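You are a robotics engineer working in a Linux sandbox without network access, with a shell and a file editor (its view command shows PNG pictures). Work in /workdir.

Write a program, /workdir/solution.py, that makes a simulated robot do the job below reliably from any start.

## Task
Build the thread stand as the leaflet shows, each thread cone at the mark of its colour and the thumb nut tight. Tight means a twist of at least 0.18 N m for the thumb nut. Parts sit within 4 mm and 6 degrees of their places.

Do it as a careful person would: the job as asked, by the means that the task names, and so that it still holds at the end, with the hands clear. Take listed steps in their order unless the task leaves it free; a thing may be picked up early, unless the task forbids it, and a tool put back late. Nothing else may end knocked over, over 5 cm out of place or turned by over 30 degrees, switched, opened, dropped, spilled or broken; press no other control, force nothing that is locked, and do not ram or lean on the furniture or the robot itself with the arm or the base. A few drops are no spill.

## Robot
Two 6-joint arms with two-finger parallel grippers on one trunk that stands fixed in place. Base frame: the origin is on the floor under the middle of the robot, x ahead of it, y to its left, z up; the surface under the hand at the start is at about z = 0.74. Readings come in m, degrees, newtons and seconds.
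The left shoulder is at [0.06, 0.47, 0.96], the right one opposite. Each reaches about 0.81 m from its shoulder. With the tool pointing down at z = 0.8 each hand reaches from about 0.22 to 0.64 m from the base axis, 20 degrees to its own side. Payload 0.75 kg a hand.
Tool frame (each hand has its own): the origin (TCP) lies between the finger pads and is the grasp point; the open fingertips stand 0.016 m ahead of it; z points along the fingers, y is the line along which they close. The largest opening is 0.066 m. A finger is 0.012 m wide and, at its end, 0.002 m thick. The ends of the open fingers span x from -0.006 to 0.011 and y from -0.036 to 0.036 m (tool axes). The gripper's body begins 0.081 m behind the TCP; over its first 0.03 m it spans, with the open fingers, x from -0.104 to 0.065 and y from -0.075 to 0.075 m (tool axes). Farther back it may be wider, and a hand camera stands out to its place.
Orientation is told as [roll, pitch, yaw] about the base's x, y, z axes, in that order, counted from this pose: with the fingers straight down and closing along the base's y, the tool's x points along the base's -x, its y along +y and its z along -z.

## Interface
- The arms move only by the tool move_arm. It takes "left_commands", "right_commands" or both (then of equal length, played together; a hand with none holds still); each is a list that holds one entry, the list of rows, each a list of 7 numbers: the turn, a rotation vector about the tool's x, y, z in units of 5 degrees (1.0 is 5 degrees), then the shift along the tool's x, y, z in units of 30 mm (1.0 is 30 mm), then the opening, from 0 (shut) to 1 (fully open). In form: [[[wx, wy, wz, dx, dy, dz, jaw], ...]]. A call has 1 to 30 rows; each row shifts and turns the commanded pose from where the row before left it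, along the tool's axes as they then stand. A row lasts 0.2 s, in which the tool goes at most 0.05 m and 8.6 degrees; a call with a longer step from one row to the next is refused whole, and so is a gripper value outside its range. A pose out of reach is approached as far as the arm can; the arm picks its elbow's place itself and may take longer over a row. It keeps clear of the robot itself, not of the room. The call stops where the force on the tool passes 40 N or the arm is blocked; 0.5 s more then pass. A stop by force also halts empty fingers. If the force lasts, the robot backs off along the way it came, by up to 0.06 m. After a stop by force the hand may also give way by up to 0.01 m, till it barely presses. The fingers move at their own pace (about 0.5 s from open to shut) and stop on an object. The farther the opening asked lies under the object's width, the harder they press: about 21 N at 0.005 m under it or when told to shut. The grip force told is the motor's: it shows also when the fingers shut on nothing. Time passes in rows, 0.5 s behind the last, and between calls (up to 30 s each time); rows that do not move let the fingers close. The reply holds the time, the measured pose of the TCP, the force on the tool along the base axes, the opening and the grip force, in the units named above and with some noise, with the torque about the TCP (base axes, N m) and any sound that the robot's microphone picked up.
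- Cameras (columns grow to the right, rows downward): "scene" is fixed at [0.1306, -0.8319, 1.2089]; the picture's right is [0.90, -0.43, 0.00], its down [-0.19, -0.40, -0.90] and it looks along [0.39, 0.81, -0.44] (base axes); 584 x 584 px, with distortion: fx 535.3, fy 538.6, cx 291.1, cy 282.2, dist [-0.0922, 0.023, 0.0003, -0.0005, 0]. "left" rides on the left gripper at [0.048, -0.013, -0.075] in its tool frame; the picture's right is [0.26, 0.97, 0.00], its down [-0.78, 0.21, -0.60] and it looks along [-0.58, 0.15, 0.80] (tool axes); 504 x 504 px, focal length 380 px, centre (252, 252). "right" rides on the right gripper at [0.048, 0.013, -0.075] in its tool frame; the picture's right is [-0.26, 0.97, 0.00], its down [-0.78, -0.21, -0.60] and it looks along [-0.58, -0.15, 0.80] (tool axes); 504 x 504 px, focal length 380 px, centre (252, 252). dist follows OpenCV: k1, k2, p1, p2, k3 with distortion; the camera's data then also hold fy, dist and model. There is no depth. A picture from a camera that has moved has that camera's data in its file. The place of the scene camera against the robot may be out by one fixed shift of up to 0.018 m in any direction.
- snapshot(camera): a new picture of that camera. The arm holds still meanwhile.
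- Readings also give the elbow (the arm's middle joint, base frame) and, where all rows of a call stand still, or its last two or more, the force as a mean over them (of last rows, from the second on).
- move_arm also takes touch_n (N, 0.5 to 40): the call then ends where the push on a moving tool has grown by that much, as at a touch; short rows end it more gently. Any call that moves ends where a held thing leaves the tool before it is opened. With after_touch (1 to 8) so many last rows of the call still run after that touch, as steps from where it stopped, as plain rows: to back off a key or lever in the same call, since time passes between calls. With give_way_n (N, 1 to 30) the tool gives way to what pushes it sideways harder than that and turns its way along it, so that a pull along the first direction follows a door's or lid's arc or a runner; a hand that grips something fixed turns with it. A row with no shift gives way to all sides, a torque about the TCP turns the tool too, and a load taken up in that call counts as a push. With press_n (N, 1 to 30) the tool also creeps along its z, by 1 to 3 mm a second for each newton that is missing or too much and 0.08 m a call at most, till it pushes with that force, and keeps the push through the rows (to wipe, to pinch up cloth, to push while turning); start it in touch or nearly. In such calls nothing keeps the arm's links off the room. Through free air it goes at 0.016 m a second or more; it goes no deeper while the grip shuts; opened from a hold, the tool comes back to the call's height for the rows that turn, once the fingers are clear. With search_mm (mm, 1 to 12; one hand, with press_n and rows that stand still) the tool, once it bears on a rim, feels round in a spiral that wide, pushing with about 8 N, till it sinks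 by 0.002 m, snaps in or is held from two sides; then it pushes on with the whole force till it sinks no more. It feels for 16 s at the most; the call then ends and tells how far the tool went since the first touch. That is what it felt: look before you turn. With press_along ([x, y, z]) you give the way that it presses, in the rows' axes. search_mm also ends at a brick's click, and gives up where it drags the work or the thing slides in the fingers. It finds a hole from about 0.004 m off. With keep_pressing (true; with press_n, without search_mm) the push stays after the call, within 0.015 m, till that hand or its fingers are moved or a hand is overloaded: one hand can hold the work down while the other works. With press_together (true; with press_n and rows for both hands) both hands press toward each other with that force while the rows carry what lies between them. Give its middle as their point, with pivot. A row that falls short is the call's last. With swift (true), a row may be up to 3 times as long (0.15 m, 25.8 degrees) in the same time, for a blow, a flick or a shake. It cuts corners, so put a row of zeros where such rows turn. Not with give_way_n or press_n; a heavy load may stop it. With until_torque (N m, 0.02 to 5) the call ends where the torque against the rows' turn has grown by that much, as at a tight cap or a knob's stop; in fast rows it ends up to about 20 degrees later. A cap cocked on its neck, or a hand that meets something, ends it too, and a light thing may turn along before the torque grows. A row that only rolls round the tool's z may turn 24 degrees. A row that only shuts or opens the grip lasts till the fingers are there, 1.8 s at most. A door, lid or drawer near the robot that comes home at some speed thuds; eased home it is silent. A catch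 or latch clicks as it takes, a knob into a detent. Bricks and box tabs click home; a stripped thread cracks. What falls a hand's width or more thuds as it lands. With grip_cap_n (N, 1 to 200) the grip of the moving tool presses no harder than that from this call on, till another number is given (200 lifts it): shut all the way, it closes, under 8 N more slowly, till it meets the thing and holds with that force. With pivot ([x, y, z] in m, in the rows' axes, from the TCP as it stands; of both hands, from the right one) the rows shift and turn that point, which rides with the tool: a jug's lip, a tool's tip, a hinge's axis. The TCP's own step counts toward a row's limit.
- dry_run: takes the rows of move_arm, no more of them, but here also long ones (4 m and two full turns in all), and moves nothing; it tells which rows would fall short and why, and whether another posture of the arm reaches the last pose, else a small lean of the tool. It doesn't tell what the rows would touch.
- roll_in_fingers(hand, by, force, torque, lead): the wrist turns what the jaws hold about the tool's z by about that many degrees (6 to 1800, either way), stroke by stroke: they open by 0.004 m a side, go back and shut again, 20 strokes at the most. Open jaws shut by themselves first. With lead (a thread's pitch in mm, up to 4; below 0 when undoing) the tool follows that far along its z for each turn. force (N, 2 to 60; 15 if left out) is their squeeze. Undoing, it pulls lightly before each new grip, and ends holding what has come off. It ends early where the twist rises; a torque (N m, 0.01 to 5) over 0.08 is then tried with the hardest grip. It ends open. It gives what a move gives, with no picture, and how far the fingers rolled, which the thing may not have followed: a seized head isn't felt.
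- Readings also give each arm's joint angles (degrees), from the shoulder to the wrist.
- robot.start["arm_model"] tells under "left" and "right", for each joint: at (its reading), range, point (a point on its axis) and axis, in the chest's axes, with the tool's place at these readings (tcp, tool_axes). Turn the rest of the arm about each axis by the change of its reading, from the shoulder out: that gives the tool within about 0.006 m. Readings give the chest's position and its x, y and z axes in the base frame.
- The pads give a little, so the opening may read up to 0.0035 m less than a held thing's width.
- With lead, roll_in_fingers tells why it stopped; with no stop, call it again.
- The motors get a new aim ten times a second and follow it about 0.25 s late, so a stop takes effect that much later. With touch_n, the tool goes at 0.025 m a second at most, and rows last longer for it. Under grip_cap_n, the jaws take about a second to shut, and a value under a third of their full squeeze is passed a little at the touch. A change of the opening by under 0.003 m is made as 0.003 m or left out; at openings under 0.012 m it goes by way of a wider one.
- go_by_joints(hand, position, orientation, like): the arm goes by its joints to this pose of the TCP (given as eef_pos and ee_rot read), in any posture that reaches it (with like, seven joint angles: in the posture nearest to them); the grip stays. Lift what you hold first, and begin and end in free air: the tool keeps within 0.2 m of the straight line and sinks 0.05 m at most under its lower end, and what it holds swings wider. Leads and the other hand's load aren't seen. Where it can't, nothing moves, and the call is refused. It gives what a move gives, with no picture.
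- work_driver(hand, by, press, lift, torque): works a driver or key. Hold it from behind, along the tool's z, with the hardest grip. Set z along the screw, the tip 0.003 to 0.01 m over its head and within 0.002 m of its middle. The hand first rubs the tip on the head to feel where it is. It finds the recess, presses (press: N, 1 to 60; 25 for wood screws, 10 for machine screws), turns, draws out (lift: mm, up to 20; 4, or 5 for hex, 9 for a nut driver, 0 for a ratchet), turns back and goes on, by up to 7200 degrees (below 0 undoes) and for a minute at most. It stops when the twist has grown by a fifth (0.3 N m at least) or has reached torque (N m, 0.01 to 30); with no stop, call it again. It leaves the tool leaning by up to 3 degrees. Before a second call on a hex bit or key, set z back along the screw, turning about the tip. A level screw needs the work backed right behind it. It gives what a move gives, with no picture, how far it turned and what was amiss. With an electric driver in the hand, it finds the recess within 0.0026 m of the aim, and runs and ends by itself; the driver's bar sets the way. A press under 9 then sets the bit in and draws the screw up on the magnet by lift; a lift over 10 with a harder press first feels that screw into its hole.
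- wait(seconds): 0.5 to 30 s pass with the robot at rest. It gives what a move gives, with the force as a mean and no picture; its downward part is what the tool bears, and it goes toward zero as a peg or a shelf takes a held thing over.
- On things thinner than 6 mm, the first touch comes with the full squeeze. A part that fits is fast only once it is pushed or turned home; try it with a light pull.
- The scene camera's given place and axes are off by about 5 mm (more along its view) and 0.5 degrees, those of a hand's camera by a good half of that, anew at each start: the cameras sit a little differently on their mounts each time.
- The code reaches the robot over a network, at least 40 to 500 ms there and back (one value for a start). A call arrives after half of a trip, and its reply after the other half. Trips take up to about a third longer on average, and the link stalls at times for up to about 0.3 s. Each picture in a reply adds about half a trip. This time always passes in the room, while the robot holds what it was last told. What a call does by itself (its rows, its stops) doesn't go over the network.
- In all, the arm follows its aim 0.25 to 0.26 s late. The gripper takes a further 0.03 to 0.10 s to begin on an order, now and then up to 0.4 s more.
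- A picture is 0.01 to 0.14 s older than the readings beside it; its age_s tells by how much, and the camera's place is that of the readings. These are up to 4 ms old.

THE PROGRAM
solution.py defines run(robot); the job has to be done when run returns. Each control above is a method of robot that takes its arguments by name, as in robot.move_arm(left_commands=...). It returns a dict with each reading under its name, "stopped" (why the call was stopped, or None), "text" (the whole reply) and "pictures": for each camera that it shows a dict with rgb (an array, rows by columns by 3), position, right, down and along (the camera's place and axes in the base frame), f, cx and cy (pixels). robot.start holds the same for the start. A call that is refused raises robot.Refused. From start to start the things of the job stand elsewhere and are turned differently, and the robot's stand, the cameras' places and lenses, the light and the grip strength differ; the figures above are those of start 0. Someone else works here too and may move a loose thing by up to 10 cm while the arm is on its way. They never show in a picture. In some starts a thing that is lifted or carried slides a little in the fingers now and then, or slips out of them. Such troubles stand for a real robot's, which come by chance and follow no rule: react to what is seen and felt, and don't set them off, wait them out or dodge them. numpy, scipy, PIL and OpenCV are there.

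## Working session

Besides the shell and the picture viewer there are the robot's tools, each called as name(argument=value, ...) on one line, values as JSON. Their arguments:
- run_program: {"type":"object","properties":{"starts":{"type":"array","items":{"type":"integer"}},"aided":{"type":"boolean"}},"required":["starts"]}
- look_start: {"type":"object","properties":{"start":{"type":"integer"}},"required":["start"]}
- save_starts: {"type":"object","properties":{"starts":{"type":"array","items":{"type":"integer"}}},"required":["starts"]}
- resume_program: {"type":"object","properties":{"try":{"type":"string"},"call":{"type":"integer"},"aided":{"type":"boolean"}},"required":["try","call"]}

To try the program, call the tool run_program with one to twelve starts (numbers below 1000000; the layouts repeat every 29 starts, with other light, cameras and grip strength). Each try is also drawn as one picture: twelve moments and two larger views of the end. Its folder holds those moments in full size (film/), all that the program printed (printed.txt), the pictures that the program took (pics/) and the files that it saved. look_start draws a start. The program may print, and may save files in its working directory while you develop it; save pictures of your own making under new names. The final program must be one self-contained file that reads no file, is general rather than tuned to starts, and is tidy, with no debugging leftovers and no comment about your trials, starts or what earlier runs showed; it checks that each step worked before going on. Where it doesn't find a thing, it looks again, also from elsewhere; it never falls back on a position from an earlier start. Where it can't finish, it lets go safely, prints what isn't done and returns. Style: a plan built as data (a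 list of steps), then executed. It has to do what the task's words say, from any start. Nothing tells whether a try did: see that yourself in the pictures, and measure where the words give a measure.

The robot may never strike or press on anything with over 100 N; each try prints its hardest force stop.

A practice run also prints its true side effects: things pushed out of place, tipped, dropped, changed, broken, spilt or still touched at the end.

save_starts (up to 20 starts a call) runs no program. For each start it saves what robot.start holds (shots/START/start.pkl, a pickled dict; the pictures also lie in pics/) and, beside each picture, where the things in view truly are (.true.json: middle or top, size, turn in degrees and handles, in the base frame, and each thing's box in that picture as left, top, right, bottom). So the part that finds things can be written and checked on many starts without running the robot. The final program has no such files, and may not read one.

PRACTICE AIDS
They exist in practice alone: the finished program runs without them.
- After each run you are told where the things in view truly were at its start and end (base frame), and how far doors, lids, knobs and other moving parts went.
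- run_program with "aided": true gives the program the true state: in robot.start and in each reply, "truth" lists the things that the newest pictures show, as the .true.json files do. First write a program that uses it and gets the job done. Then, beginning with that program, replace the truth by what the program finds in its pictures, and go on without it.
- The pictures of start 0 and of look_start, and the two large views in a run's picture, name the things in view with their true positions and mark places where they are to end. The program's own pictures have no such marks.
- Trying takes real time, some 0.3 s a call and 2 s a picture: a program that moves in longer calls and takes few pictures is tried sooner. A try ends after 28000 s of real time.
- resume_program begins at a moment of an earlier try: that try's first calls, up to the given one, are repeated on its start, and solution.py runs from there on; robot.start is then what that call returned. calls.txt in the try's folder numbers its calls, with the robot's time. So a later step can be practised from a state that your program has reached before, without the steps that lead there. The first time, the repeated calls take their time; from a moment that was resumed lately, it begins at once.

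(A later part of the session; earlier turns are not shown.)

```bash
cd /workdir; cat src/10_geom.py src/15_kin.py src/20_shape.py src/25_parts.py
```

```text
from collections import namedtuple
from contextlib import suppress
from copy import copy
from dataclasses import dataclass
from itertools import islice, permutations, product
from operator import itemgetter

import cv2
import numpy as np
from scipy.spatial import ConvexHull
from scipy.spatial.transform import Rotation

# ------------------------------------------------------------------ geometry

MM, DEG = 1e-3, np.pi / 180
UP = np.array([0.0, 0.0, 1.0])
TABLE, TABLE_SIZE = 0.74, np.array([0.545, 1.2])
FINGERS_DOWN = np.diag([-1.0, 1.0, -1.0])
norm, inv, first = np.linalg.norm, np.linalg.inv, itemgetter(0)


def unit(v):
    return v / np.maximum(norm(v, axis=-1, keepdims=True), 1e-12)


def turn(vector):
    return cv2.Rodrigues(np.array(vector, float))[0]


def turn_of(R):
    return Rotation.from_matrix(R).as_rotvec()


def rot_y(a):
    c, s = np.cos(a), np.sin(a)
    return np.array([[c, 0, s], [0, 1, 0], [-s, 0, c]])


def rot_z(a):
    c, s = np.cos(a), np.sin(a)
    return np.array([[c, -s, 0], [s, c, 0], [0, 0, 1]])


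def frame(p=(0, 0, 0), R=np.eye(3)):
    T = np.eye(4)
    T[:3, :3], T[:3, 3] = R, p
    return T


def carry(T, points):
    return np.asarray(points) @ T[:3, :3].T + T[:3, 3]


def carry_balls(T, balls):
    return np.c_[carry(T, balls[:, :3]), balls[:, 3]]


def nudged(T, x):
    """T shifted by x[:3] and turned about its own origin by x[3:], in the outer axes."""
    return frame(T[:3, 3] + x[:3], turn(x[3:6]) @ T[:3, :3])


def gap(A, B):
    """The nudge that takes A to B."""
    return np.r_[B[:3, 3] - A[:3, 3], turn_of(B[:3, :3] @ A[:3, :3].T)]


def apart(A, B):
    """How unlike two poses are, in metres."""
    return norm(gap(A, B) * [1, 1, 1, 0.1, 0.1, 0.1])


def raised(T, height):
    return frame(T[:3, 3] + UP * height, T[:3, :3])


def yaw_of(T):
    return np.arctan2(-T[0, 1], T[1, 1])


def levelled(T, z=TABLE):
    return frame([*T[:2, 3], z], rot_z(yaw_of(T)))


def laid(p, axis):
    """A pose at p whose z runs along an axis and whose y is level."""
    return frame(p, rot_z(np.arctan2(axis[1], axis[0])) @ rot_y(np.arccos(unit(axis)[2])))


def cells(xs, ys, z):
    return np.stack(np.broadcast_arrays(xs[:, None], ys, z), -1).reshape(-1, 3)


def wrap(a, period=2 * np.pi):
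    return (a + period / 2) % period - period / 2


def skew(v):
    return np.array([[0, -v[2], v[1]], [v[2], 0, -v[0]], [-v[1], v[0], 0]])


def lever(arm):
    """Maps a nudge at one point to the nudge at a point `arm` away from it."""
    return np.block([[np.eye(3), -skew(arm)], [np.zeros((3, 3)), np.eye(3)]])


def spread(xy, z, lean, yaw):
    """Covariance of a pose from its deviations in mm and degrees."""
    return np.diag(np.array([xy * MM, xy * MM, z * MM, lean * DEG, lean * DEG, yaw * DEG]) ** 2)


# ------------------------------------------------------------------ the robot's build

SIDE = {'left': 1, 'right': -1}
LINKS = np.array([[0, 0, 0], [0.0596, 0, 0.3], [0, 0, 0.3], [0, 0, 0], [0, 0, 0.1997], [0, 0, 0]])
LIMITS = np.array([[-175, 175], [-104, 70], [2, 178], [-175, 175], [-105, 126], [-175, 175]]) * DEG
STIFFNESS = np.array([43.0, 265.0, 227.0, 10.0, 37.0, 10.0])      # N m a radian
PLAY = np.array([0.25, 0.5, 0.38, 0.1, 0.12, 0.18]) * DEG         # lag of each joint from friction
REACH = 0.594                                                     # shoulder to wrist
FULL_OPENING = 0.066
FOCAL, SIZE = 379.6, 504                                          # of the hands' cameras, in pixels
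PAD = np.array([2.0, 0.0, 8.0]) * MM                              # where a part's axis passes the pads
JOINT_LEVERS = np.array([0.5, 0.3, 0.25, 0.2, 0.2, 0.25])         # metres of way counted for a radian


def shoulder(hand):
    return np.array([0.06, 0.47 * SIDE[hand], 0.96])


def camera_mount(hand):
    s = SIDE[hand]
    axes = [[0.2556 * s, 0.9668, 0], [-0.776, 0.2052 * s, -0.5965], [-0.5767, 0.1525 * s, 0.8026]]
    return frame([0.048, -0.0128 * s, -0.075], Rotation.from_matrix(np.transpose(axes)).as_matrix())


def forward(hand, q):
    """The tool's pose, and each joint's place and axis."""
    p, R, places, axes = shoulder(hand), np.eye(3), [], []
    for i, (angle, link) in enumerate(zip(q, LINKS)):
        rolls = i in (0, 3, 5)
        places.append(p)
        axes.append(R[:, 2 if rolls else 1])
        R = R @ (rot_z(angle) if rolls else rot_y(angle))
        p = p + R @ link
    return frame(p, R), np.array(places), np.array(axes)


def jacobian(hand, q):
    T, places, axes = forward(hand, q)
    return np.c_[np.cross(axes, T[:3, 3] - places), axes].T


def wrist_of(hand, T):
    return T[:3, 3] - LINKS[4, 2] * T[:3, 2] - shoulder(hand)


def joints_for(hand, T):
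    w = wrist_of(hand, T)
    upper, lower, bend = norm(LINKS[1]), LINKS[2, 2], np.arctan2(LINKS[1, 0], LINKS[1, 2])
    elbow = np.arccos(np.clip((w @ w - upper ** 2 - lower ** 2) / (2 * upper * lower), -1, 1))
    q1 = np.arctan2(w[1], w[0])
    q2 = np.arctan2(norm(w[:2]), w[2]) - bend - np.arctan2(lower * np.sin(elbow), upper + lower * np.cos(elbow))
    M = (rot_z(q1) @ rot_y(q2 + elbow + bend)).T @ T[:3, :3]
    return np.array([q1, q2, elbow + bend, np.arctan2(M[1, 2], M[0, 2]),
                     np.arccos(np.clip(M[2, 2], -1, 1)), np.arctan2(M[2, 1], -M[2, 0])])


def read_pose(reply, hand):
    R = Rotation.from_euler('xyz', reply[hand + '_ee_rot'], degrees=True).as_matrix()
    return frame(reply[hand + '_eef_pos'], R @ FINGERS_DOWN)


def finger_hulls(width):
    """Corners of the convex pieces of both fingers, in the tool's frame."""
    wedge = [(x, y, 16) for x in (-1.6, 8.2) for y in (0, 1.9)]
    wedge += [(x, y, -50) for x in (-25.2, 22.2) for y in (6.4, 28.6)]
    heel = [(x, y, z) for y in (8, 23.3)
            for x, z in ((29.8, -50.5), (30.9, -58), (28.9, -61), (0, -80), (0, -45))]
    return [(np.array(hull) * MM + [0, width / 2, 0]) * [1, side, 1]
            for side in (1, -1) for hull in (wedge, heel)]


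def finger_mask(mount, width):
    """The pixels of a hand's picture that its fingers cover, with a margin."""
    mask = np.zeros((SIZE, SIZE), np.uint8)
    for hull in finger_hulls(width):
        q = carry(inv(mount), hull)
        uv = q[:, :2] / np.maximum(q[:, 2:], 3 * MM) * FOCAL + (SIZE - 1) / 2
        cv2.fillConvexPoly(mask, cv2.convexHull(np.int32(np.round(uv))), 1)
    return cv2.dilate(mask, cv2.getStructuringElement(cv2.MORPH_ELLIPSE, (11, 11))) > 0


def weight_torques(hand, q):
    """What the links' weight does to each joint, N m."""
    T, places, axes = forward(hand, q)
    centres = [(places[1] + places[2]) / 2, (places[2] + places[4]) / 2, places[4] + 0.07 * T[:3, 2]]
    torques = np.zeros(6)
    for centre, weight, last in zip(centres, (5.0, 5.0, 5.5), (1, 2, 4)):
        moments = np.cross(centre - places[:last + 1], -weight * UP)
        torques[:last + 1] += (moments * axes[:last + 1]).sum(1)
    return torques


def tool_pose(p, azimuth, tilt):
    """The tool at p, its fingers leaning from straight down by `tilt` toward `azimuth`."""
    return frame(p, rot_z(azimuth) @ rot_y(-tilt) @ FINGERS_DOWN)


def bearing(hand, p):
    return np.arctan2(*(p - shoulder(hand))[1::-1])


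def in_range(q, margin):
    return (q > LIMITS[:, 0] + margin).all() and (q < LIMITS[:, 1] - margin).all() and q[4] > 2.3 * margin


def reachable(hand, T, slack=0):
    """Joint angles for a pose that the arm takes with some ease (or, with a slack of 1, just takes), else None."""
    if norm(wrist_of(hand, T)) > REACH + 6 * MM * slack:
        return None
    q = joints_for(hand, T)
    return q if in_range(q, (6 - 3 * slack) * DEG) and abs(q[3]) < (80 + 10 * slack) * DEG else None


def body_balls(width):
    """Balls (x, y, z, radius) that fill the gripper with a little to spare, in the tool's frame."""
    balls = []
    for wedge in finger_hulls(width)[::2]:
        balls += [(*(a + (b - a) * t), 0.002 + 0.003 * t) for a, b in zip(wedge[:4], wedge[4:])
                  for t in (0, 0.12, 0.25, 0.4, 0.6, 0.8, 1, 1.25)]
    balls += [(x, y, -0.093, 0.017) for x in (-0.008, 0.018) for y in np.linspace(-0.063, 0.063, 7)]
    balls += [(0.051, y, -0.085, 0.02) for y in (-0.014, 0.014)]
    balls += [(x, y, -0.115, 0.028) for x in (-0.05, -0.083) for y in (-0.012, 0.012)]
    return np.array(balls + [(0, 0, z, 0.045) for z in (-0.13, -0.165, -0.2)])


def arm_balls(hand, q, tool_balls):
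    T, places, _ = forward(hand, q)
    forearm = places[4] + np.linspace(0.15, 1, 6)[:, None] * (places[2] - places[4])
    return np.r_[carry_balls(T, tool_balls), np.c_[forearm, np.full(6, 0.045)]]


# ------------------------------------------------------------------ edge models

def circle(radius, z, x=0.0, y=0.0, n=32):
    a = (np.arange(n) + 0.5) * 2 * np.pi / n
    return np.c_[x + radius * np.cos(a), y + radius * np.sin(a), np.full(n, z)]


def oblong(dx, dy, z, x=0.0, y=0.0):
    return np.array([[x + a * dx / 2, y + b * dy / 2, z]
                     for a, b in ((1, 1), (-1, 1), (-1, -1), (1, -1))])


Solid = namedtuple('Solid', 'pose half round')


def box(least, most):
    least, most = np.array(least), np.array(most)
    return Solid(frame((least + most) / 2), (most - least) / 2, False)


def clearance(balls, solids):
    """For each ball (x, y, z, radius), the room between it and the nearest box or cylinder."""
    room = np.full(len(balls), 0.1)
    least, most = balls[:, :3].min(0) - 0.1, balls[:, :3].max(0) + 0.1
    for pose, half, round_ in solids:
        extent = abs(pose[:3, :3]) @ half
        if (pose[:3, 3] + extent > least).all() and (pose[:3, 3] - extent < most).all():
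            p = abs((balls[:, :3] - pose[:3, 3]) @ pose[:3, :3])
            d = np.c_[np.hypot(p[:, 0], p[:, 1]), p[:, 2]] - half[1:] if round_ else p - half
            room = np.minimum(room, norm(np.maximum(d, 0), axis=1) + np.minimum(d.max(1), 0) - balls[:, 3])
    return room


class Shape:
    """Points on the edges of a part, and the convex blocks that hide them; built in mm."""

    def __init__(self, pitch=2.0):
        self.pitch, self.blocks, self.solids = pitch, [], []
        self.data, self.paint = np.zeros((0, 18)), np.zeros(0, 'U8')

    def edge(self, a, b, face1, face2, out, paint, limb=False, sunk=0.0):
        n = max(1, round(norm(b - a) / self.pitch))
        points = a + (np.arange(n)[:, None] + 0.5) / n * (b - a)
        rest = np.r_[unit(b - a), face1, face2, out, limb, sunk * MM, norm(b - a) / n * MM]
        self.data = np.r_[self.data, np.c_[points * MM, np.tile(rest, (n, 1))]]
        self.paint = np.r_[self.paint, [paint] * n]

    def block(self, low, high, paint, edges='bst'):
        """A convex block between two outlines.

        `edges` names those that show: b(ottom), s(ide), t(op), or T for a rounded top edge.
        """
        low2, high2 = np.roll(low, -1, 0), np.roll(high, -1, 0)
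        sides = unit(np.cross(low2 - low, high - low))
        for i, side in enumerate(sides):
            if 'b' in edges:
                self.edge(low[i], low2[i], side, -UP, side - UP, paint)
            if 't' in edges.lower():
                self.edge(high[i], high2[i], side, UP, side + UP, paint, limb='T' in edges)
            if 's' in edges:
                self.edge(low[i], high[i], side, sides[i - 1], side + sides[i - 1], paint,
                          limb=len(low) > 8)
        faces = np.r_[sides, [UP, -UP]]
        self.blocks.append((faces, (faces * np.r_[low, high[:1], low[:1]]).sum(1) * MM))
        least, most = np.r_[low, high].min(0) * MM, np.r_[low, high].max(0) * MM
        self.solids.append(Solid(frame((least + most) / 2), (most - least) / 2, len(low) > 8))
        return self

    def hull(self, corners, paint):
        """A convex block around some corners, of which only the silhouette shows."""
        hull = ConvexHull(corners)
        faces = hull.equations[:, :3]
        for i, (ends, neighbours) in enumerate(zip(hull.simplices, hull.neighbors)):
            for k, j in enumerate(neighbours):
                if i < j and faces[i] @ faces[j] < 0.995:
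                    self.edge(*corners[np.delete(ends, k)], faces[i], faces[j], faces[i] + faces[j], paint, True)
        self.blocks.append((faces, -hull.equations[:, 3] * MM))
        return self

    def mark(self, outline, paint, inside=True, sunk=0.0):
        """An outline on an upward face, with `paint` inside it or around it."""
        for a, b in zip(outline, np.roll(outline, -1, 0)):
            out = unit(np.cross(b - a, UP)) * (1 if inside else -1)
            self.edge(a, b, UP, UP, out, paint, sunk=sunk)
        return self

    def add(self, other, pose):
        """Takes in another shape at a pose."""
        R, data = pose[:3, :3], other.data.copy()
        data[:, :15] = (data[:, :15].reshape(-1, 5, 3) @ R.T).reshape(-1, 15)
        data[:, :3] += pose[:3, 3]
        self.data, self.paint = np.r_[self.data, data], np.r_[self.paint, other.paint]
        self.blocks += [(faces @ R.T, offsets + faces @ R.T @ pose[:3, 3]) for faces, offsets in other.blocks]
        self.solids += other.solids_at(pose)
        return self

    def solids_at(self, pose):
        return [Solid(pose @ s.pose, s.half, s.round) for s in self.solids]

    def balls(self, radius=2 * MM):
        """Small balls over the part's edges, to test it against other things."""
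        points = self.data[:, :3]
        points = points[np.unique(np.round(points / (9 * MM)), axis=0, return_index=True)[1]]
        return np.c_[points, np.full(len(points), radius)]

    def hides(self, eye, points):
        ray = points - eye
        hidden = np.zeros(len(points), bool)
        least, most = self.data[:, :3].min(0), self.data[:, :3].max(0)
        near = norm(np.cross(unit(ray), (least + most) / 2 - eye), axis=1) < norm(most - least) / 2 + 0.01
        for faces, offsets in self.blocks if near.any() else ():
            rate = ray[near] @ faces.T
            t = (offsets - 0.1 * MM - faces @ eye) / np.where(abs(rate) < 1e-12, 1e-12, rate)
            enter = np.where(rate < 0, t, 0).max(1)
            leave = np.where(rate < 0, 1, t).min(1)
            hidden[near] |= enter < np.minimum(leave, 1)
        return hidden

    def seen_from(self, eye):
        """Indices of the edge points that an eye (in the part's frame) sees."""
        sight = unit(eye - self.data[:, :3])
        one, two = ((sight * self.data[:, i:i + 3]).sum(1) for i in (6, 9))
        shown = np.where(self.data[:, 15] > 0, one * two < 0, np.maximum(one, two) > 0.03)
        index = np.flatnonzero(shown)
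        return index[~self.hides(eye, self.data[index, :3] + self.data[index, 16:17] * UP)]


# ------------------------------------------------------------------ the parts (mm, z up from the foot)

COLOURS = ('blue', 'orange', 'red', 'green')
BOSSES = [(-12.0, 74.0 * (1.5 - i)) for i in range(4)]
BOSS_TOP, SOCKET, SOCKET_TOP = 31.8, (46.0, 0.0), 56.0
RACK_HOLES = [('pin', 97.5, 5.3), ('pin', 62.5, 5.3), ('pin', 27.5, 5.3), ('pin', -7.5, 5.3),
              ('upper mast', -47.5, 9.65), ('lower mast', -92.5, 12.7)]
RACK_FLOOR, GUIDE_BAR, LEAFLET_LEAN = 6.0, 9.9, 30 * DEG


def base_shape():
    shape = Shape(2.5).block(oblong(135, 299.5, 0), oblong(135, 299.5, 11), 'grey', 'T')
    shape.solids = [box((-0.0675, -0.15, -0.02), (0.0675, 0.15, 0.007))]      # fingertips may touch its top
    for x, y in BOSSES:
        shape.block(circle(11.95, 12, x, y), circle(11.95, BOSS_TOP, x, y), 'grey')
        shape.mark(circle(6.15, BOSS_TOP, x, y, 16), 'grey', inside=False)
        shape.mark(circle(4, BOSS_TOP - 1.8, x, y, 16), 'any', sunk=1.8)
        shape.mark(oblong(13.55, 57.7, 12, -55.1, y), 'white', inside=False)
    shape.block(oblong(30, 30, 12, *SOCKET), oblong(30, 30, SOCKET_TOP, *SOCKET), 'grey')
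    shape.mark(oblong(19.9, 19.9, SOCKET_TOP, *SOCKET), 'grey', inside=False)
    shape.mark(oblong(15.9, 15.9, SOCKET_TOP - 2, *SOCKET), 'any', sunk=2)
    return shape.mark(oblong(18.2, 290.2, 12, -55), 'white')


def rack_shape():
    shape = Shape(3).block(oblong(44, 235, 0), oblong(44, 235, 30), 'wood', 't')
    for _, y, radius in RACK_HOLES:
        shape.mark(circle(radius, 30, 0, y, 16), 'wood', inside=False)
    return shape


def rack_holes():
    """Each slender part's name and its pose in the rack."""
    return [(name, frame(np.array([0, y, RACK_FLOOR]) * MM)) for name, y, _ in RACK_HOLES]


def leaflet_shape():
    """A leaning board on the y axis, and the prop behind it."""
    board = Shape(6).block(oblong(0.4, 420.4, 0), oblong(0.4, 420.4, 300.3), 'white')
    shape = Shape().add(board, frame(5 * MM * UP, rot_y(LEAFLET_LEAN)))
    shape.solids += [box((x, -0.21, 0), (0.19, 0.21, x / np.tan(LEAFLET_LEAN))) for x in np.arange(0.005, 0.16, 0.029)]
    return shape


def pin_shape():
    shape = Shape(1.5).block(circle(4, 1, n=16), circle(4, 99, n=16), 'any', 'bsT')
    return shape.mark(circle(3, 100, n=12), 'any')


def plate_shape():
    shape = Shape().block(circle(28, 0.2), circle(28, 8), 'black', 'bsT')
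    return shape.mark(circle(25.55, 9), 'grey').mark(circle(7, 9, n=16), 'grey', inside=False)


def holder_shape():
    shape = Shape().block(circle(14.6, 0), circle(13, 29.5), 'white', 'bsT')
    shape.block(circle(13, 29.5), circle(9.1, 38), 'white', 'st')
    return shape.mark(circle(4.6, 38, n=16), 'white', inside=False)


def cone_shape(colour):
    shape = Shape(2.5).block(circle(19, 0), circle(19, 11), 'any', '')
    shape.block(circle(25.9, 11), circle(19.3, 96.8), colour, 'bsT')
    shape.block(circle(12, 100.4), circle(11.7, 110), 'white')
    return shape.mark(circle(8.85, 110), 'white', inside=False)


def lower_mast_shape():
    shape = Shape(1.5).block(oblong(15.5, 15.5, 0), oblong(15.5, 15.5, 95), 'any', 'bs')
    shape.block(oblong(21, 21, 95), oblong(21, 21, 135), 'black')
    return shape.mark(oblong(12, 12, 133.2), 'black', sunk=1.8)


def upper_mast_shape():
    shape = Shape(1.5).block(oblong(11.5, 11.5, 0), oblong(11.5, 11.5, 93), 'any', 'bs')
    shape.block(oblong(20, 20, 93), oblong(20, 20, 97), 'black')
    shape.block(oblong(11.5, 11.5, 97), oblong(11.5, 11.5, 119), 'any', 'bsT')
    return shape.block(circle(2.9, 119, n=16), circle(2.9, 132.6, n=16), 'any', 'sT')


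def guide_shape():
    shape = Shape(2.5).block(oblong(14.1, 244.2, 0, -58), oblong(14.1, 244.2, GUIDE_BAR, -58), 'white')
    shape.block(oblong(39, 13.8, 0, -31.5), oblong(39, 13.8, GUIDE_BAR, -31.5), 'white', 'bT')
    shape.block(oblong(24.2, 24.2, 0), oblong(24.2, 24.2, 22), 'white').mark(oblong(12, 12, 22), 'white', False)
    for _, y in BOSSES:
        shape.mark(circle(5.85, 10.1, -58, y, 16), 'white', inside=False)
    return shape


def nut_shape():
    shape = Shape(1.5).block(circle(7, 0), circle(7, 5.5), 'black', '')
    shape.block(circle(15.15, 5.5), circle(15.15, 14), 'black', 'bsT')
    return shape.mark(circle(3.1, 14.7, n=16), 'black', inside=False)


@dataclass
class Kind:
    name: str
    shape: Shape
    paint: str
    level: float             # a height at which it shows this paint
    turns: int = 0           # how many turns about its axis look alike; 0 for a round part
    count: int = 1
    grip: float = 0.0        # the height at which it is gripped
    width: float = 0.0       # its width there
    racked: bool = False     # whether it comes in the rack
    stands: bool = True      # whether it may be stood on the table
    tilt: float = 28.0       # how far the hand should lean at most while it fits the part

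    @property
    def top(self):
        return self.shape.data[:, 2].max()

    @property
    def rests(self):
        """Its poses on a level surface: upright if it stands, and lying along x if it can fall over."""
        rests, profile = [np.eye(4)] * self.stands, self.shape.data[:, [0, 2]]
        if self.top > np.ptp(profile[:, 0]):
            hull = ConvexHull(profile)
            longest = np.argmax(np.ptp(profile[hull.simplices, 1], axis=1) * hull.equations[:, 0])
            _, lean, offset = hull.equations[longest]
            rests.append(frame(-offset * UP, rot_y(np.pi / 2 + np.arcsin(lean))))
        return rests


KINDS = {kind.name: kind for kind in [
    Kind('base', base_shape(), 'grey', 6.5, turns=1),
    Kind('leaflet', leaflet_shape(), 'white', 3, turns=1),
    Kind('rack', rack_shape(), 'wood', 110, turns=1),
    Kind('pin', pin_shape(), 'grey', 98, count=4, grip=54, width=8, racked=True, stands=False),
    *[Kind(colour + ' cone', cone_shape(colour), colour, 60, grip=70, width=43, tilt=20) for colour in COLOURS],
    Kind('guide arm', guide_shape(), 'white', 9.5, turns=1, grip=11.5, width=24),
    Kind('plate', plate_shape(), 'grey', 7.5, count=4, grip=4, width=56),
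    Kind('holder', holder_shape(), 'white', 25, count=4, grip=17, width=27),
    Kind('lower mast', lower_mast_shape(), 'black', 128, turns=4, grip=116, width=21, racked=True),
    Kind('upper mast', upper_mast_shape(), 'black', 96, turns=4, grip=109, width=11.5, racked=True, stands=False),
    Kind('thumb nut', nut_shape(), 'black', 11, grip=12, width=30, tilt=10),
]}
```

```bash
cd /workdir; cat src/30_view.py src/40_calib.py src/45_arm.py
```

```text
# ------------------------------------------------------------------ pictures

def ramp(x, low, high):
    return np.clip((x - low) / (high - low), 0, 1)


def packed(image, dtype=np.uint8):
    """An image of values from 0 to 1, as whole numbers."""
    return np.round(image * np.iinfo(dtype).max).astype(dtype)


def sample(image, uv):
    """Values of a packed image at pixel positions."""
    flat = uv.reshape(-1, 1, 2).astype(np.float32)
    parts = [cv2.remap(image, flat[i:i + 30000], None, cv2.INTER_LINEAR,
                       borderMode=cv2.BORDER_REPLICATE) for i in range(0, len(flat), 30000)]
    values = np.concatenate(parts or [np.zeros(0)]).astype(np.float32) / np.iinfo(image.dtype).max
    return values.reshape(uv.shape[:-1] + image.shape[2:])


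def heading(normal):
    """The nearest of eight directions in a picture."""
    return np.round(np.arctan2(normal[:, 1], normal[:, 0]) / np.pi * 8).astype(int) % 8


class Camera:
    """A hand's camera at some pose, and what is known to block its sight."""

    def __init__(self, pose, blind, screens=()):
        self.pose, self.blind, self.screens = pose, blind, screens
        self.focal, self.centre = FOCAL, (SIZE - 1) / 2

    def project(self, points):
        q = (points - self.pose[:3, 3]) @ self.pose[:3, :3]
        return q[..., :2] / np.maximum(q[..., 2:], 1e-3) * self.focal + self.centre

    def ray(self, uv):
        xy = (np.asarray(uv, float) - self.centre) / self.focal
        return unit(np.concatenate([xy, np.ones_like(xy[..., :1])], -1) @ self.pose[:3, :3].T)

    def at_height(self, uv, z):
        ray, eye = self.ray(uv), self.pose[:3, 3]
        return eye + ray * (z - eye[2]) / np.minimum(ray[..., 2:], -1e-3)

    def frames(self, points):
        """Whether points lie in the picture, and clear of the fingers."""
        uv = self.project(points)
        col, row = np.clip(np.round(uv), 0, SIZE - 1).astype(int).T
        return ((uv > 4) & (uv < SIZE - 5)).all(-1) & ~self.blind[row, col]

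    def shows(self, points):
        inside = self.frames(points)
        for shape, pose in self.screens:
            back = inv(pose)
            inside[inside] = ~shape.hides(carry(back, self.pose[:3, 3]), carry(back, points[inside]))
        return inside

    def covers(self, points):
        """How well it shows points on the table, from 0 to 1."""
        sight = self.pose[:3, 3] - points
        return self.shows(points) * ramp(unit(sight)[:, 2], 0.4, 0.7) * ramp(norm(sight, axis=1), 0.6, 0.4)

    def outline(self, shape, pose):
        """Visible edge points of a part: places, pixels, outward normals, paints, shares."""
        index = shape.seen_from(carry(inv(pose), self.pose[:3, 3]))
        points = carry(pose, shape.data[index, :3])
        keep = self.shows(points)
        index, points = index[keep], points[keep]
        uv = self.project(points)
        along, out = (self.project(points + 1e-4 * shape.data[index, i:i + 3] @ pose[:3, :3].T) - uv
                      for i in (3, 12))
        normal = unit(along[:, ::-1] * [1, -1])
        normal *= np.where((normal * out).sum(1) < 0, -1, 1)[:, None]
        share = np.minimum(norm(along, axis=1) / 1e-4 * shape.data[index, 17] / 4, 1)
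        return points, uv, normal, shape.paint[index], share


class View(Camera):
    """A picture, taken at some motor angles."""

    def __init__(self, picture, hand, motors, blind):
        super().__init__(None, blind)
        self.hand, self.motors, self.doubt, self.maps = hand, motors, None, {}
        self.focal, self.centre = picture['f'], np.array([picture['cx'], picture['cy']]) - 0.5
        self.image = packed(cv2.GaussianBlur(picture['rgb'] / np.float32(255), (0, 0), 0.6), np.uint16)
        self.lenience = 0.15                      # the worth of an edge that has the wrong colour
        light, warm, green = self.tones()
        wood = (abs(warm - 0.65) < 0.25) & (abs(green - 0.04) < 0.1) & ~blind
        self.exposure = np.median(light[wood]) if wood.sum() > 2000 else np.log(125)

    @property
    def rgb(self):
        return self.image / np.float32(257)

    def tones(self):
        """Brightness, red against blue, and green against both, on a log scale."""
        rgb = self.rgb + 4
        r, g, b = cv2.split(cv2.log(rgb))
        return cv2.log(sum(cv2.split(rgb)) / 3), r - b, g - (r + b) / 2

    def paint(self, name):
        """A packed map of how much each pixel looks like the named surface."""
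        if name not in self.maps:
            light, warm, green = self.tones()
            light, plain = light - self.exposure, ramp(abs(green), 0.22, 0.14)

            def tinted(hue, span, depth):
                r, g, b = cv2.split(self.rgb)
                off = wrap(np.arctan2(3 ** 0.5 * (g - b), 2 * r - g - b) / DEG - hue, 360)
                most = np.maximum(np.maximum(r, g), b)
                full = (most - np.minimum(np.minimum(r, g), b)) / (most + 8)
                return ramp(abs(off), 1.2 * span, 0.8 * span) * ramp(full, depth - 0.08, depth + 0.08)

            self.maps[name] = packed({
                'black': lambda: ramp(light, -0.6, -0.95) * ramp(abs(warm), 0.8, 0.55),
                'grey': lambda: ramp(warm, 0.33, 0.18) * ramp(warm, -0.7, -0.5) * plain,
                'white': lambda: ramp(abs(warm - 0.15), 0.38, 0.24) * ramp(light, -0.6, -0.25) * plain,
                'wood': lambda: ramp(abs(warm - 0.7), 0.42, 0.3) * plain,
                'table': lambda: ramp(abs(warm - 0.7), 0.42, 0.3) * ramp(light, -0.75, -0.5) * plain,
                'blue': lambda: tinted(-125, 16, 0.38),
                'green': lambda: tinted(93, 30, 0.42),
                'red': lambda: tinted(-2, 12, 0.38),
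                'orange': lambda: tinted(16, 7, 0.64),
            }[name]())
        return self.maps[name]

    def profiles(self, uv, normal, paint, reach):
        """Edge strength along each normal, in half pixels from -reach to reach."""
        steps = np.arange(-2 * reach - 1, 2 * reach + 2) / 2
        spots = uv[:, None] + steps[:, None] * normal[:, None]
        tangent = normal[:, None, ::-1] * [1, -1]
        colour = sum(sample(self.image, spots + k * tangent) for k in (-1, 0, 1)) * (255 / 3)
        level = colour.mean(2)[:, 1:-1]
        slope = norm(colour[:, 2:] - colour[:, :-2], axis=2)
        strength = slope / (level + 25)
        fits = np.ones_like(strength)
        for name in set(paint) - {'any'}:
            mine = paint == name
            fits[mine] = sample(self.paint(name), spots[mine, 1:-1] - 2 * normal[mine, None])
        return steps[1:-1], slope, strength / (strength + 0.07) * (self.lenience + (1 - self.lenience) * fits)

    def edges(self, uv, normal, paint, reach):
        """Offset to the best edge near each outline point, and its worth."""
        steps, slope, worth = self.profiles(uv, normal, paint, int(np.ceil(reach)) + 1)
        peak = (slope[:, 1:-1] >= slope[:, :-2]) & (slope[:, 1:-1] > slope[:, 2:])
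        score = peak * worth[:, 1:-1] * np.exp(-0.5 * (steps[1:-1] / reach) ** 2)
        rows, best = np.arange(len(uv)), score.argmax(1) + 1
        a, b, c = (slope[rows, best + k] for k in (-1, 0, 1))
        offset = steps[best] + np.clip(0.25 * (c - a) / np.maximum(2 * b - a - c, 1e-6), -0.3, 0.3)
        return offset, np.where(score.max(1) > 0, worth[rows, best], 0)

    def slopes(self):
        """Edge strength across each of eight directions."""
        if 'slopes' not in self.maps:
            soft = cv2.GaussianBlur(self.rgb, (0, 0), 0.8)
            dx, dy = (cv2.Sobel(soft, -1, i, 1 - i, scale=1 / 8) for i in (1, 0))
            xx, xy, yy = (dx * dx).sum(2), (dx * dy).sum(2), (dy * dy).sum(2)
            level, maps = soft.mean(2) + 25, []
            for a in np.arange(8) * np.pi / 8:
                c, s = float(np.cos(a)), float(np.sin(a))
                across = np.maximum(c * c * xx + 2 * c * s * xy + s * s * yy, 0)
                strength = np.sqrt(across) / level
                aligned = (across / (xx + yy + 1e-6)) ** 2
                maps.append(packed(strength / (strength + 0.05) * aligned * ~self.blind))
            self.maps['slopes'] = maps
        return self.maps['slopes']

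    def scan(self, shape, pose, shifts):
        """How well a part's outline fits at each of many shifts of its pose."""
        points, _, normal, _, share = self.outline(shape, pose)
        spots, way = self.project(points + shifts[:, None]), heading(normal)
        scores = [sample(slope, spots[:, way == k]) @ share[way == k] for k, slope in enumerate(self.slopes())]
        return sum(scores) / (share.sum() + 5)

    def sweep(self, shape, pose, reach, blur=1.2, level=True):
        """The pose shifted (level, or across the sight) to where its outline fits best, and how well."""
        points, uv, normal, paint, share = self.outline(shape, pose)
        if len(uv) < 8:
            return pose, 0.0
        pad, total = reach + 3, np.zeros((2 * reach + 1,) * 2, np.float32)
        slopes = [np.pad(m, pad) for m in self.slopes()]
        paints = {name: np.pad(self.paint(name) * np.float32(0.85 / 255) + 0.15, pad) for name in set(paint) - {'any'}}
        edge_at, paint_at = (np.round(spots).astype(int) + 3 for spots in (uv, uv - 2 * normal))
        for (u, v), (i, j), k, name, w in zip(edge_at, paint_at, heading(normal), paint, share):
            n = len(total)
            edge = slopes[k][v:v + n, u:u + n] * np.float32(w / 255)
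            total += edge * paints[name][j:j + n, i:i + n] if name in paints else edge
        total = cv2.GaussianBlur(total / share.sum(), (0, 0), blur)
        offsets = np.arange(-reach, reach + 1)
        total *= 1 - 0.15 * (offsets[:, None] ** 2 + offsets ** 2) / reach ** 2
        row, col = np.unravel_index(total.argmax(), total.shape)
        middle, eye = points.mean(0), self.pose[:3, 3]
        pixel = self.project(middle) + [col - reach, row - reach]
        place = self.at_height(pixel, middle[2]) if level else eye + self.ray(pixel) * norm(middle - eye)
        return nudged(pose, np.r_[place - middle, 0, 0, 0]), float(total.max())


class Fit:
    """A part's pose as fitted to one picture."""

    def __init__(self, view, shape, guess, cov, start=None, reaches=(5, 3, 2, 1.5, 1.2)):
        shift = lever(guess[:3, 3] - view.pose[:3, 3])
        prior = inv(cov + shift @ view.doubt @ shift.T)
        self.pose = guess if start is None else start
        self.support, self.count, self.info = 0.0, 0.0, np.zeros((6, 6))
        for reach in reaches:
            points, uv, normal, paint, share = view.outline(shape, self.pose)
            if len(uv) < 8:
                self.support = 0.0
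                break
            offset, worth = view.edges(uv, normal, paint, reach)
            grad = np.stack([((view.project(points + 1e-5 * e) - uv) * normal).sum(1) / 1e-5
                             for e in np.eye(3)], 1)
            J = np.c_[grad, np.cross(points - self.pose[:3, 3], grad)]
            pull, step = prior @ gap(self.pose, guess), np.zeros(6)
            for scale in (reach, reach / 2, reach / 3, reach / 3):
                weight = share * worth ** 2 / (1 + ((offset - J @ step) / scale) ** 2) ** 2
                self.info = J.T @ (J * weight[:, None])
                step = np.linalg.solve(self.info + prior, J.T @ (weight * offset) + pull)
            self.pose = nudged(self.pose, step)
            hit = (abs(offset - J @ step) < 1.0) * ramp(worth, 0.2, 0.45)
            self.support, self.count = float(hit @ share / share.sum()), float(hit @ share)
        self.view, self.cov = view, inv(self.info + prior)
        moved = gap(guess, self.pose)
        self.surprise = float(np.sqrt(moved @ prior @ moved))


# ------------------------------------------------------------------ calibration

def finger_shape():
    shape = Shape(0.8)
    for wedge in finger_hulls(FULL_OPENING)[::2]:
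        shape.hull(wedge / MM, 'black')
    keep = shape.data[:, 2] > -0.036
    shape.data, shape.paint = shape.data[keep], shape.paint[keep]
    return shape


class Calibration:
    """Where the hands and their cameras truly are, learnt from pictures of the base and the fingers.

    Each arm has 17 unknowns: six joint offsets, the shift and lean of its foot, its camera's seat.
    Each place at which the base was seen adds three: x, y and yaw.
    """

    DEVIATION = np.r_[np.array([1.5, 0.6, 0.6, 3, 2, 2]) * DEG, [2.5 * MM] * 3, [0.25 * DEG] * 2,
                      [2.2 * MM] * 3, [0.2 * DEG] * 3]
    SPAN = {'left': np.arange(17), 'right': np.arange(17, 34)}
    SCATTER = spread(0.25, 0.25, 0.05, 0.05)

    def __init__(self):
        self.x, self.cov = np.zeros(34), np.diag(np.tile(self.DEVIATION, 2) ** 2)
        self.sightings, self.seats = [], {hand: [] for hand in SIDE}

    def foot(self, hand):
        ideal = frame(shoulder(hand))
        return nudged(ideal, np.r_[self.x[self.SPAN[hand][6:11]], 0]) @ inv(ideal)

    def mount(self, hand):
        return nudged(camera_mount(hand), self.x[self.SPAN[hand][11:]])

    def tool(self, hand, motors):
        return self.foot(hand) @ forward(hand, motors + self.x[self.SPAN[hand][:6]])[0]

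    def motors(self, hand, tool):
        return joints_for(hand, inv(self.foot(hand)) @ tool) - self.x[self.SPAN[hand][:6]]

    def camera(self, hand, motors):
        """The camera's pose at these motor angles, and how it hangs on the unknowns."""
        tool = self.tool(hand, motors)
        pose = tool @ self.mount(hand)
        H = np.zeros((6, len(self.x)))
        H[:, self.SPAN[hand]] = np.c_[lever(pose[:3, 3] - tool[:3, 3]) @ jacobian(hand, motors),
                                      lever(pose[:3, 3] - shoulder(hand))[:, :5],
                                      np.kron(np.eye(2), tool[:3, :3])]
        return pose, H

    def doubt(self, hand, q):
        H = self.camera(hand, q)[1]
        return H @ self.cov @ H.T + self.SCATTER

    def place(self, view):
        """Gives a hand's picture the camera pose that is best known by now."""
        view.pose, view.doubt = self.camera(view.hand, view.motors)[0], self.doubt(view.hand, view.motors)
        return view

    def base(self, first=-3):
        x, y, yaw = self.x[first:][:3]
        return frame([x, y, TABLE], rot_z(yaw))

    def new_place(self, pose):
        self.x = np.r_[self.x, pose[:2, 3], yaw_of(pose)]
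        self.cov = np.pad(self.cov, (0, 3))
        self.cov[-3:, -3:] = np.diag([0.05, 0.05, 0.1]) ** 2

    def misfit(self, hand, q, seen, info, first):
        """One sighting's residual, its slope and its noise."""
        camera, H = self.camera(hand, q)
        base = camera @ seen
        shift = lever(base[:3, 3] - camera[:3, 3])
        H = -shift @ H
        H[[0, 1, 5], [first, first + 1, first + 2]] = 1
        return gap(self.base(first), base), H, inv(info + inv(spread(50, 50, 30, 30))) + shift @ self.SCATTER @ shift.T

    def add(self, hand, q, fit):
        sighting = (hand, q, inv(fit.view.pose) @ fit.pose, fit.info)
        if self.sightings:
            residual, H, noise = self.misfit(*sighting, len(self.x) - 3)
        if not self.sightings or residual @ np.linalg.solve(H @ self.cov @ H.T + noise, residual) > 120:
            self.new_place(fit.pose)
        self.sightings.append((*sighting, len(self.x) - 3))
        self.solve()

    def add_fingers(self, view):
        hand, view, shape = view.hand, copy(view), finger_shape()
        view.pose, view.doubt = camera_mount(hand), spread(2.5, 2.5, 0.25, 0.25)
        view.blind, view.maps = np.zeros_like(view.blind), {}
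        start = view.sweep(shape, np.eye(4), 30, level=False)[0]
        fit = Fit(view, shape, np.eye(4), np.zeros((6, 6)), start, (10, 8, 6, 4, 3, 2, 1.5))
        if fit.support > 0.6:
            self.seats[hand].append(gap(view.pose, inv(fit.pose) @ view.pose))
            self.solve()

    def solve(self):
        extra = len(self.x) - 34
        for _ in range(3):
            info = np.diag(np.r_[np.tile(self.DEVIATION, 2) ** -2, np.ones(extra)])
            pull = info @ np.r_[-self.x[:34], np.zeros(extra)]
            for hand, seats in self.seats.items():
                if seats:
                    part = self.SPAN[hand][11:]
                    weight = 1 / np.diag(spread(0.35, 0.5, 0.15, 0.15))
                    info[part, part] += weight
                    pull[part] += weight * (np.median(seats, 0) - self.x[part])
            for sighting in self.sightings:
                residual, H, noise = self.misfit(*sighting)
                weight = inv(noise + H @ self.cov @ H.T)
                weight = inv(noise) / (1 + residual @ weight @ residual / 30)
                info += H.T @ weight @ H
                pull += H.T @ weight @ residual
            self.x = self.x + np.linalg.solve(info, pull)
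        self.cov = inv(info)


# ------------------------------------------------------------------ moving an arm

class Trouble(Exception):
    """A step did not work; it may be tried again."""


class Arm:
    """One arm, moved in true (calibrated) terms, with its sag and friction allowed for."""

    def __init__(self, robot, hand, calibration):
        self.robot, self.hand, self.calibration = robot, hand, calibration
        self.jaw, self.held, self.in_hand = 1.0, None, None
        self.home = joints_for(hand, tool_pose([0.3, 0.45 * SIDE[hand], 1.05], 0, 0))
        self.read(robot.start)
        self.aim, self.bias = self.motors, np.zeros(6)

    def read(self, reply):
        self.reply, self.width = reply, reply[self.hand + '_width']
        self.motors = joints_for(self.hand, read_pose(reply, self.hand))

    @property
    def pose(self):
        return self.calibration.tool(self.hand, self.motors)

    @property
    def q(self):
        return joints_for(self.hand, self.pose)

    @property
    def part(self):
        """The pose of what the fingers hold."""
        return self.pose @ self.in_hand

    @property
    def empty(self):
        return self.width < 2 * MM

    def balls(self, width=None):
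        """The gripper and what it holds, as balls in the tool's frame."""
        balls = body_balls(max(self.width, self.jaw * FULL_OPENING) if width is None or self.held else width)
        return np.r_[balls, carry_balls(self.in_hand, self.held.kind.shape.balls())] if self.held else balls

    def to_motors(self, q):
        return self.calibration.motors(self.hand, forward(self.hand, q)[0])

    def aims(self, path, wrench=np.zeros(6)):
        """Motor aims that take the true joints along a path, pushing with `wrench` at the TCP."""
        aims, reached, lead = [], self.motors, np.zeros(6)
        for q, load in zip(path, np.broadcast_to(wrench, (len(path), 6))):
            q = self.to_motors(q)
            moving = abs(q - reached) > 0.05 * DEG
            lead = np.where(moving, PLAY * np.sign(q - reached), lead)
            reached = np.where(moving, q, reached)
            torques = jacobian(self.hand, q).T @ load - weight_torques(self.hand, q)
            aims.append(reached + lead + self.bias + torques / STIFFNESS)
        return aims

    def rows(self, aims, splits=None):
        """The rows of move_arm for a list of aims, and the aim that each row ends at."""
        rows, ends, at = [], [], self.aim
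        for aim in aims:
            T0 = forward(self.hand, at)[0]
            step = gap(T0, forward(self.hand, aim)[0])
            n = splits or int(max(norm(step[:3]) / 0.04, norm(step[3:]) / (7 * DEG))) + 1
            for k in range(1, n + 1):
                ends.append(at + (aim - at) * k / n)
                T1 = forward(self.hand, ends[-1])[0]
                d, T0 = inv(T0) @ T1, T1
                rows.append(np.r_[turn_of(d[:3, :3]) / (5 * DEG), d[:3, 3] / 0.03, self.jaw].tolist())
            at = aim
        return rows, ends

    def note(self, reply, aim):
        """Takes in the reply to a call that should have ended at `aim`."""
        self.read(reply)
        self.aim = self.motors.copy() if reply['stopped'] else aim

    def take(self, reply, aim):
        self.note(reply, aim)
        if reply['stopped']:
            raise Trouble(f"the {self.hand} arm was stopped: {reply['stopped']}")
        if 'out of reach' in reply['text']:
            self.aim = self.aims([self.q])[0]
            self.renew()
            raise Trouble(f'the {self.hand} arm was at the end of its reach')

    def send(self, aims):
        rows, ends = self.rows(aims)
        for i in range(0, len(rows), 30):
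            reply = self.robot.move_arm(**{self.hand + '_commands': [rows[i:i + 30]]})
            self.take(reply, ends[i:i + 30][-1])

    def follow(self, path, free=True, wrench=np.zeros(6)):
        """Goes along a path of true joint angles. In free air it learns from what it falls short."""
        goal = self.to_motors(path[-1])
        asked = abs(goal - self.motors) > 0.05 * DEG
        self.send(self.aims(path, wrench))
        if free:
            self.bias = np.clip(self.bias + 0.6 * asked * (goal - self.motors), -4 * DEG, 4 * DEG)
            self.bias /= max(1, norm(jacobian(self.hand, goal) @ self.bias * [1, 1, 1, 0.2, 0.2, 0.2]) / 0.018)

    def go_by_joints(self, motors):
        """From any posture to these motor angles; this also tells exactly what is commanded."""
        T = forward(self.hand, motors)[0]
        like = np.insert(motors / DEG * ([-1, 1, 1, -1, 1, -1] if self.hand == 'left' else 1), 2, 0)
        angles = Rotation.from_matrix(T[:3, :3] @ FINGERS_DOWN).as_euler('xyz', degrees=True)
        self.note(self.robot.go_by_joints(hand=self.hand, position=T[:3, 3].tolist(),
                                          orientation=angles.tolist(), like=like.tolist()), motors)

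    def renew(self):
        """Commands the present aim outright: over many rows the commanded pose creeps away from it."""
        self.bias = np.clip(self.bias, -0.7 * DEG, 0.7 * DEG)
        with suppress(self.robot.Refused):
            self.go_by_joints(self.aim)

    def eased(self, pose):
        """Joint angles for a pose. If it is a little too far off, the tool leans about its fingers."""
        for _ in range(25):
            wrist, q = wrist_of(self.hand, pose), joints_for(self.hand, pose)
            if norm(wrist) < REACH + 6 * MM and in_range(q, DEG):
                return q
            pose = nudged(pose, np.r_[0, 0, 0, unit(np.cross(pose[:3, 2], wrist)) * 0.4 * DEG])
        raise Trouble(f"out of the {self.hand} arm's reach")

    def line(self, goal, step=10 * MM, **options):
        """Takes the tool along a straight line."""
        start, move = self.pose, gap(self.pose, goal)
        n = int(max(norm(move[:3]) / step, norm(move[3:]) / (4 * DEG))) + 1
        self.follow([self.eased(nudged(start, move * k / n)) for k in range(1, n + 1)], **options)

    def settle(self, goal, point=(0, 0, 0), within=0.9 * MM, height=1.5 * MM, lean=0.8 * DEG, tries=10):
        """Brings a point that rides with the tool to its place, in the end by the wrist alone."""
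        for _ in range(tries):
            pose = self.pose
            shift = lever(pose[:3, :3] @ point)
            miss = np.r_[carry(goal, point) - carry(pose, point), gap(pose, goal)[3:]]
            if norm(miss[:2]) < within and abs(miss[2]) < height and norm(miss[3:]) < lean:
                break
            weights = 1 / np.r_[within / 5, within / 5, height / 2, [lean / 2] * 3]
            J = weights[:, None] * (shift @ jacobian(self.hand, self.q))
            ease = np.diag((np.array([0.1, 0.12, 0.12, 0.6, 0.6, 1.0]) * DEG) ** -2.0)
            if norm(miss[:3]) > 3 * MM or abs(miss[2]) > height or norm(miss[3:]) > lean:
                ease = ease / 100
            self.follow([self.q + np.linalg.solve(J.T @ J + ease, J.T @ (weights * miss))])
        return norm((carry(goal, point) - carry(self.pose, point))[:2])

    def grip(self, width):
        self.jaw = float(np.clip(width / FULL_OPENING, 0, 1))
        self.take(self.robot.move_arm(**{self.hand + '_commands': [[[0.0] * 6 + [self.jaw]] * 3]}), self.aim)

    def grips(self, kind):
        """Whether the fingers stand as they do on a part of this kind."""
        return abs(self.width - (kind.width - 1.2) * MM) < 3.5 * MM

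    def roll(self, angle, **options):
        """Turns the last joint alone; gives the torque against the turn, or None if that or a slip ended it."""
        n = int(abs(angle) / (12 * DEG)) + 1
        rows = [[0.0, 0.0, angle / n / (5 * DEG), 0.0, 0.0, 0.0, self.jaw]] * n
        reply = self.robot.move_arm(**{self.hand + '_commands': [rows]}, **options)
        if any(cause in (reply['stopped'] or '') for cause in ('torque', 'left the tool')):
            return self.note(reply, self.aim)
        self.take(reply, self.aim + np.eye(6)[5] * angle)
        return -np.sign(angle) * self.pose[:3, 2] @ reply[self.hand + '_torque']

    def push(self, poses, force):
        """Takes the held part through some poses while it is pushed down along its axis."""
        tools = [pose @ inv(self.in_hand) for pose in poses]
        wrench = np.r_[-UP, np.cross(tools[-1][:3, :3] @ self.in_hand[:3, 3], -UP)]
        self.follow([joints_for(self.hand, T) for T in tools], False, np.reshape(force, (-1, 1)) * wrench)

    def look(self):
        picture = self.robot.snapshot(camera=self.hand)['pictures'][self.hand]
        axes = Rotation.from_matrix(np.transpose([picture[k] for k in ('right', 'down', 'along')]))
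        tool = frame(picture['position'], axes.as_matrix()) @ inv(camera_mount(self.hand))
        self.motors = joints_for(self.hand, tool)
        blind = finger_mask(self.calibration.mount(self.hand), self.width)
        return self.calibration.place(View(picture, self.hand, self.motors, blind))
```

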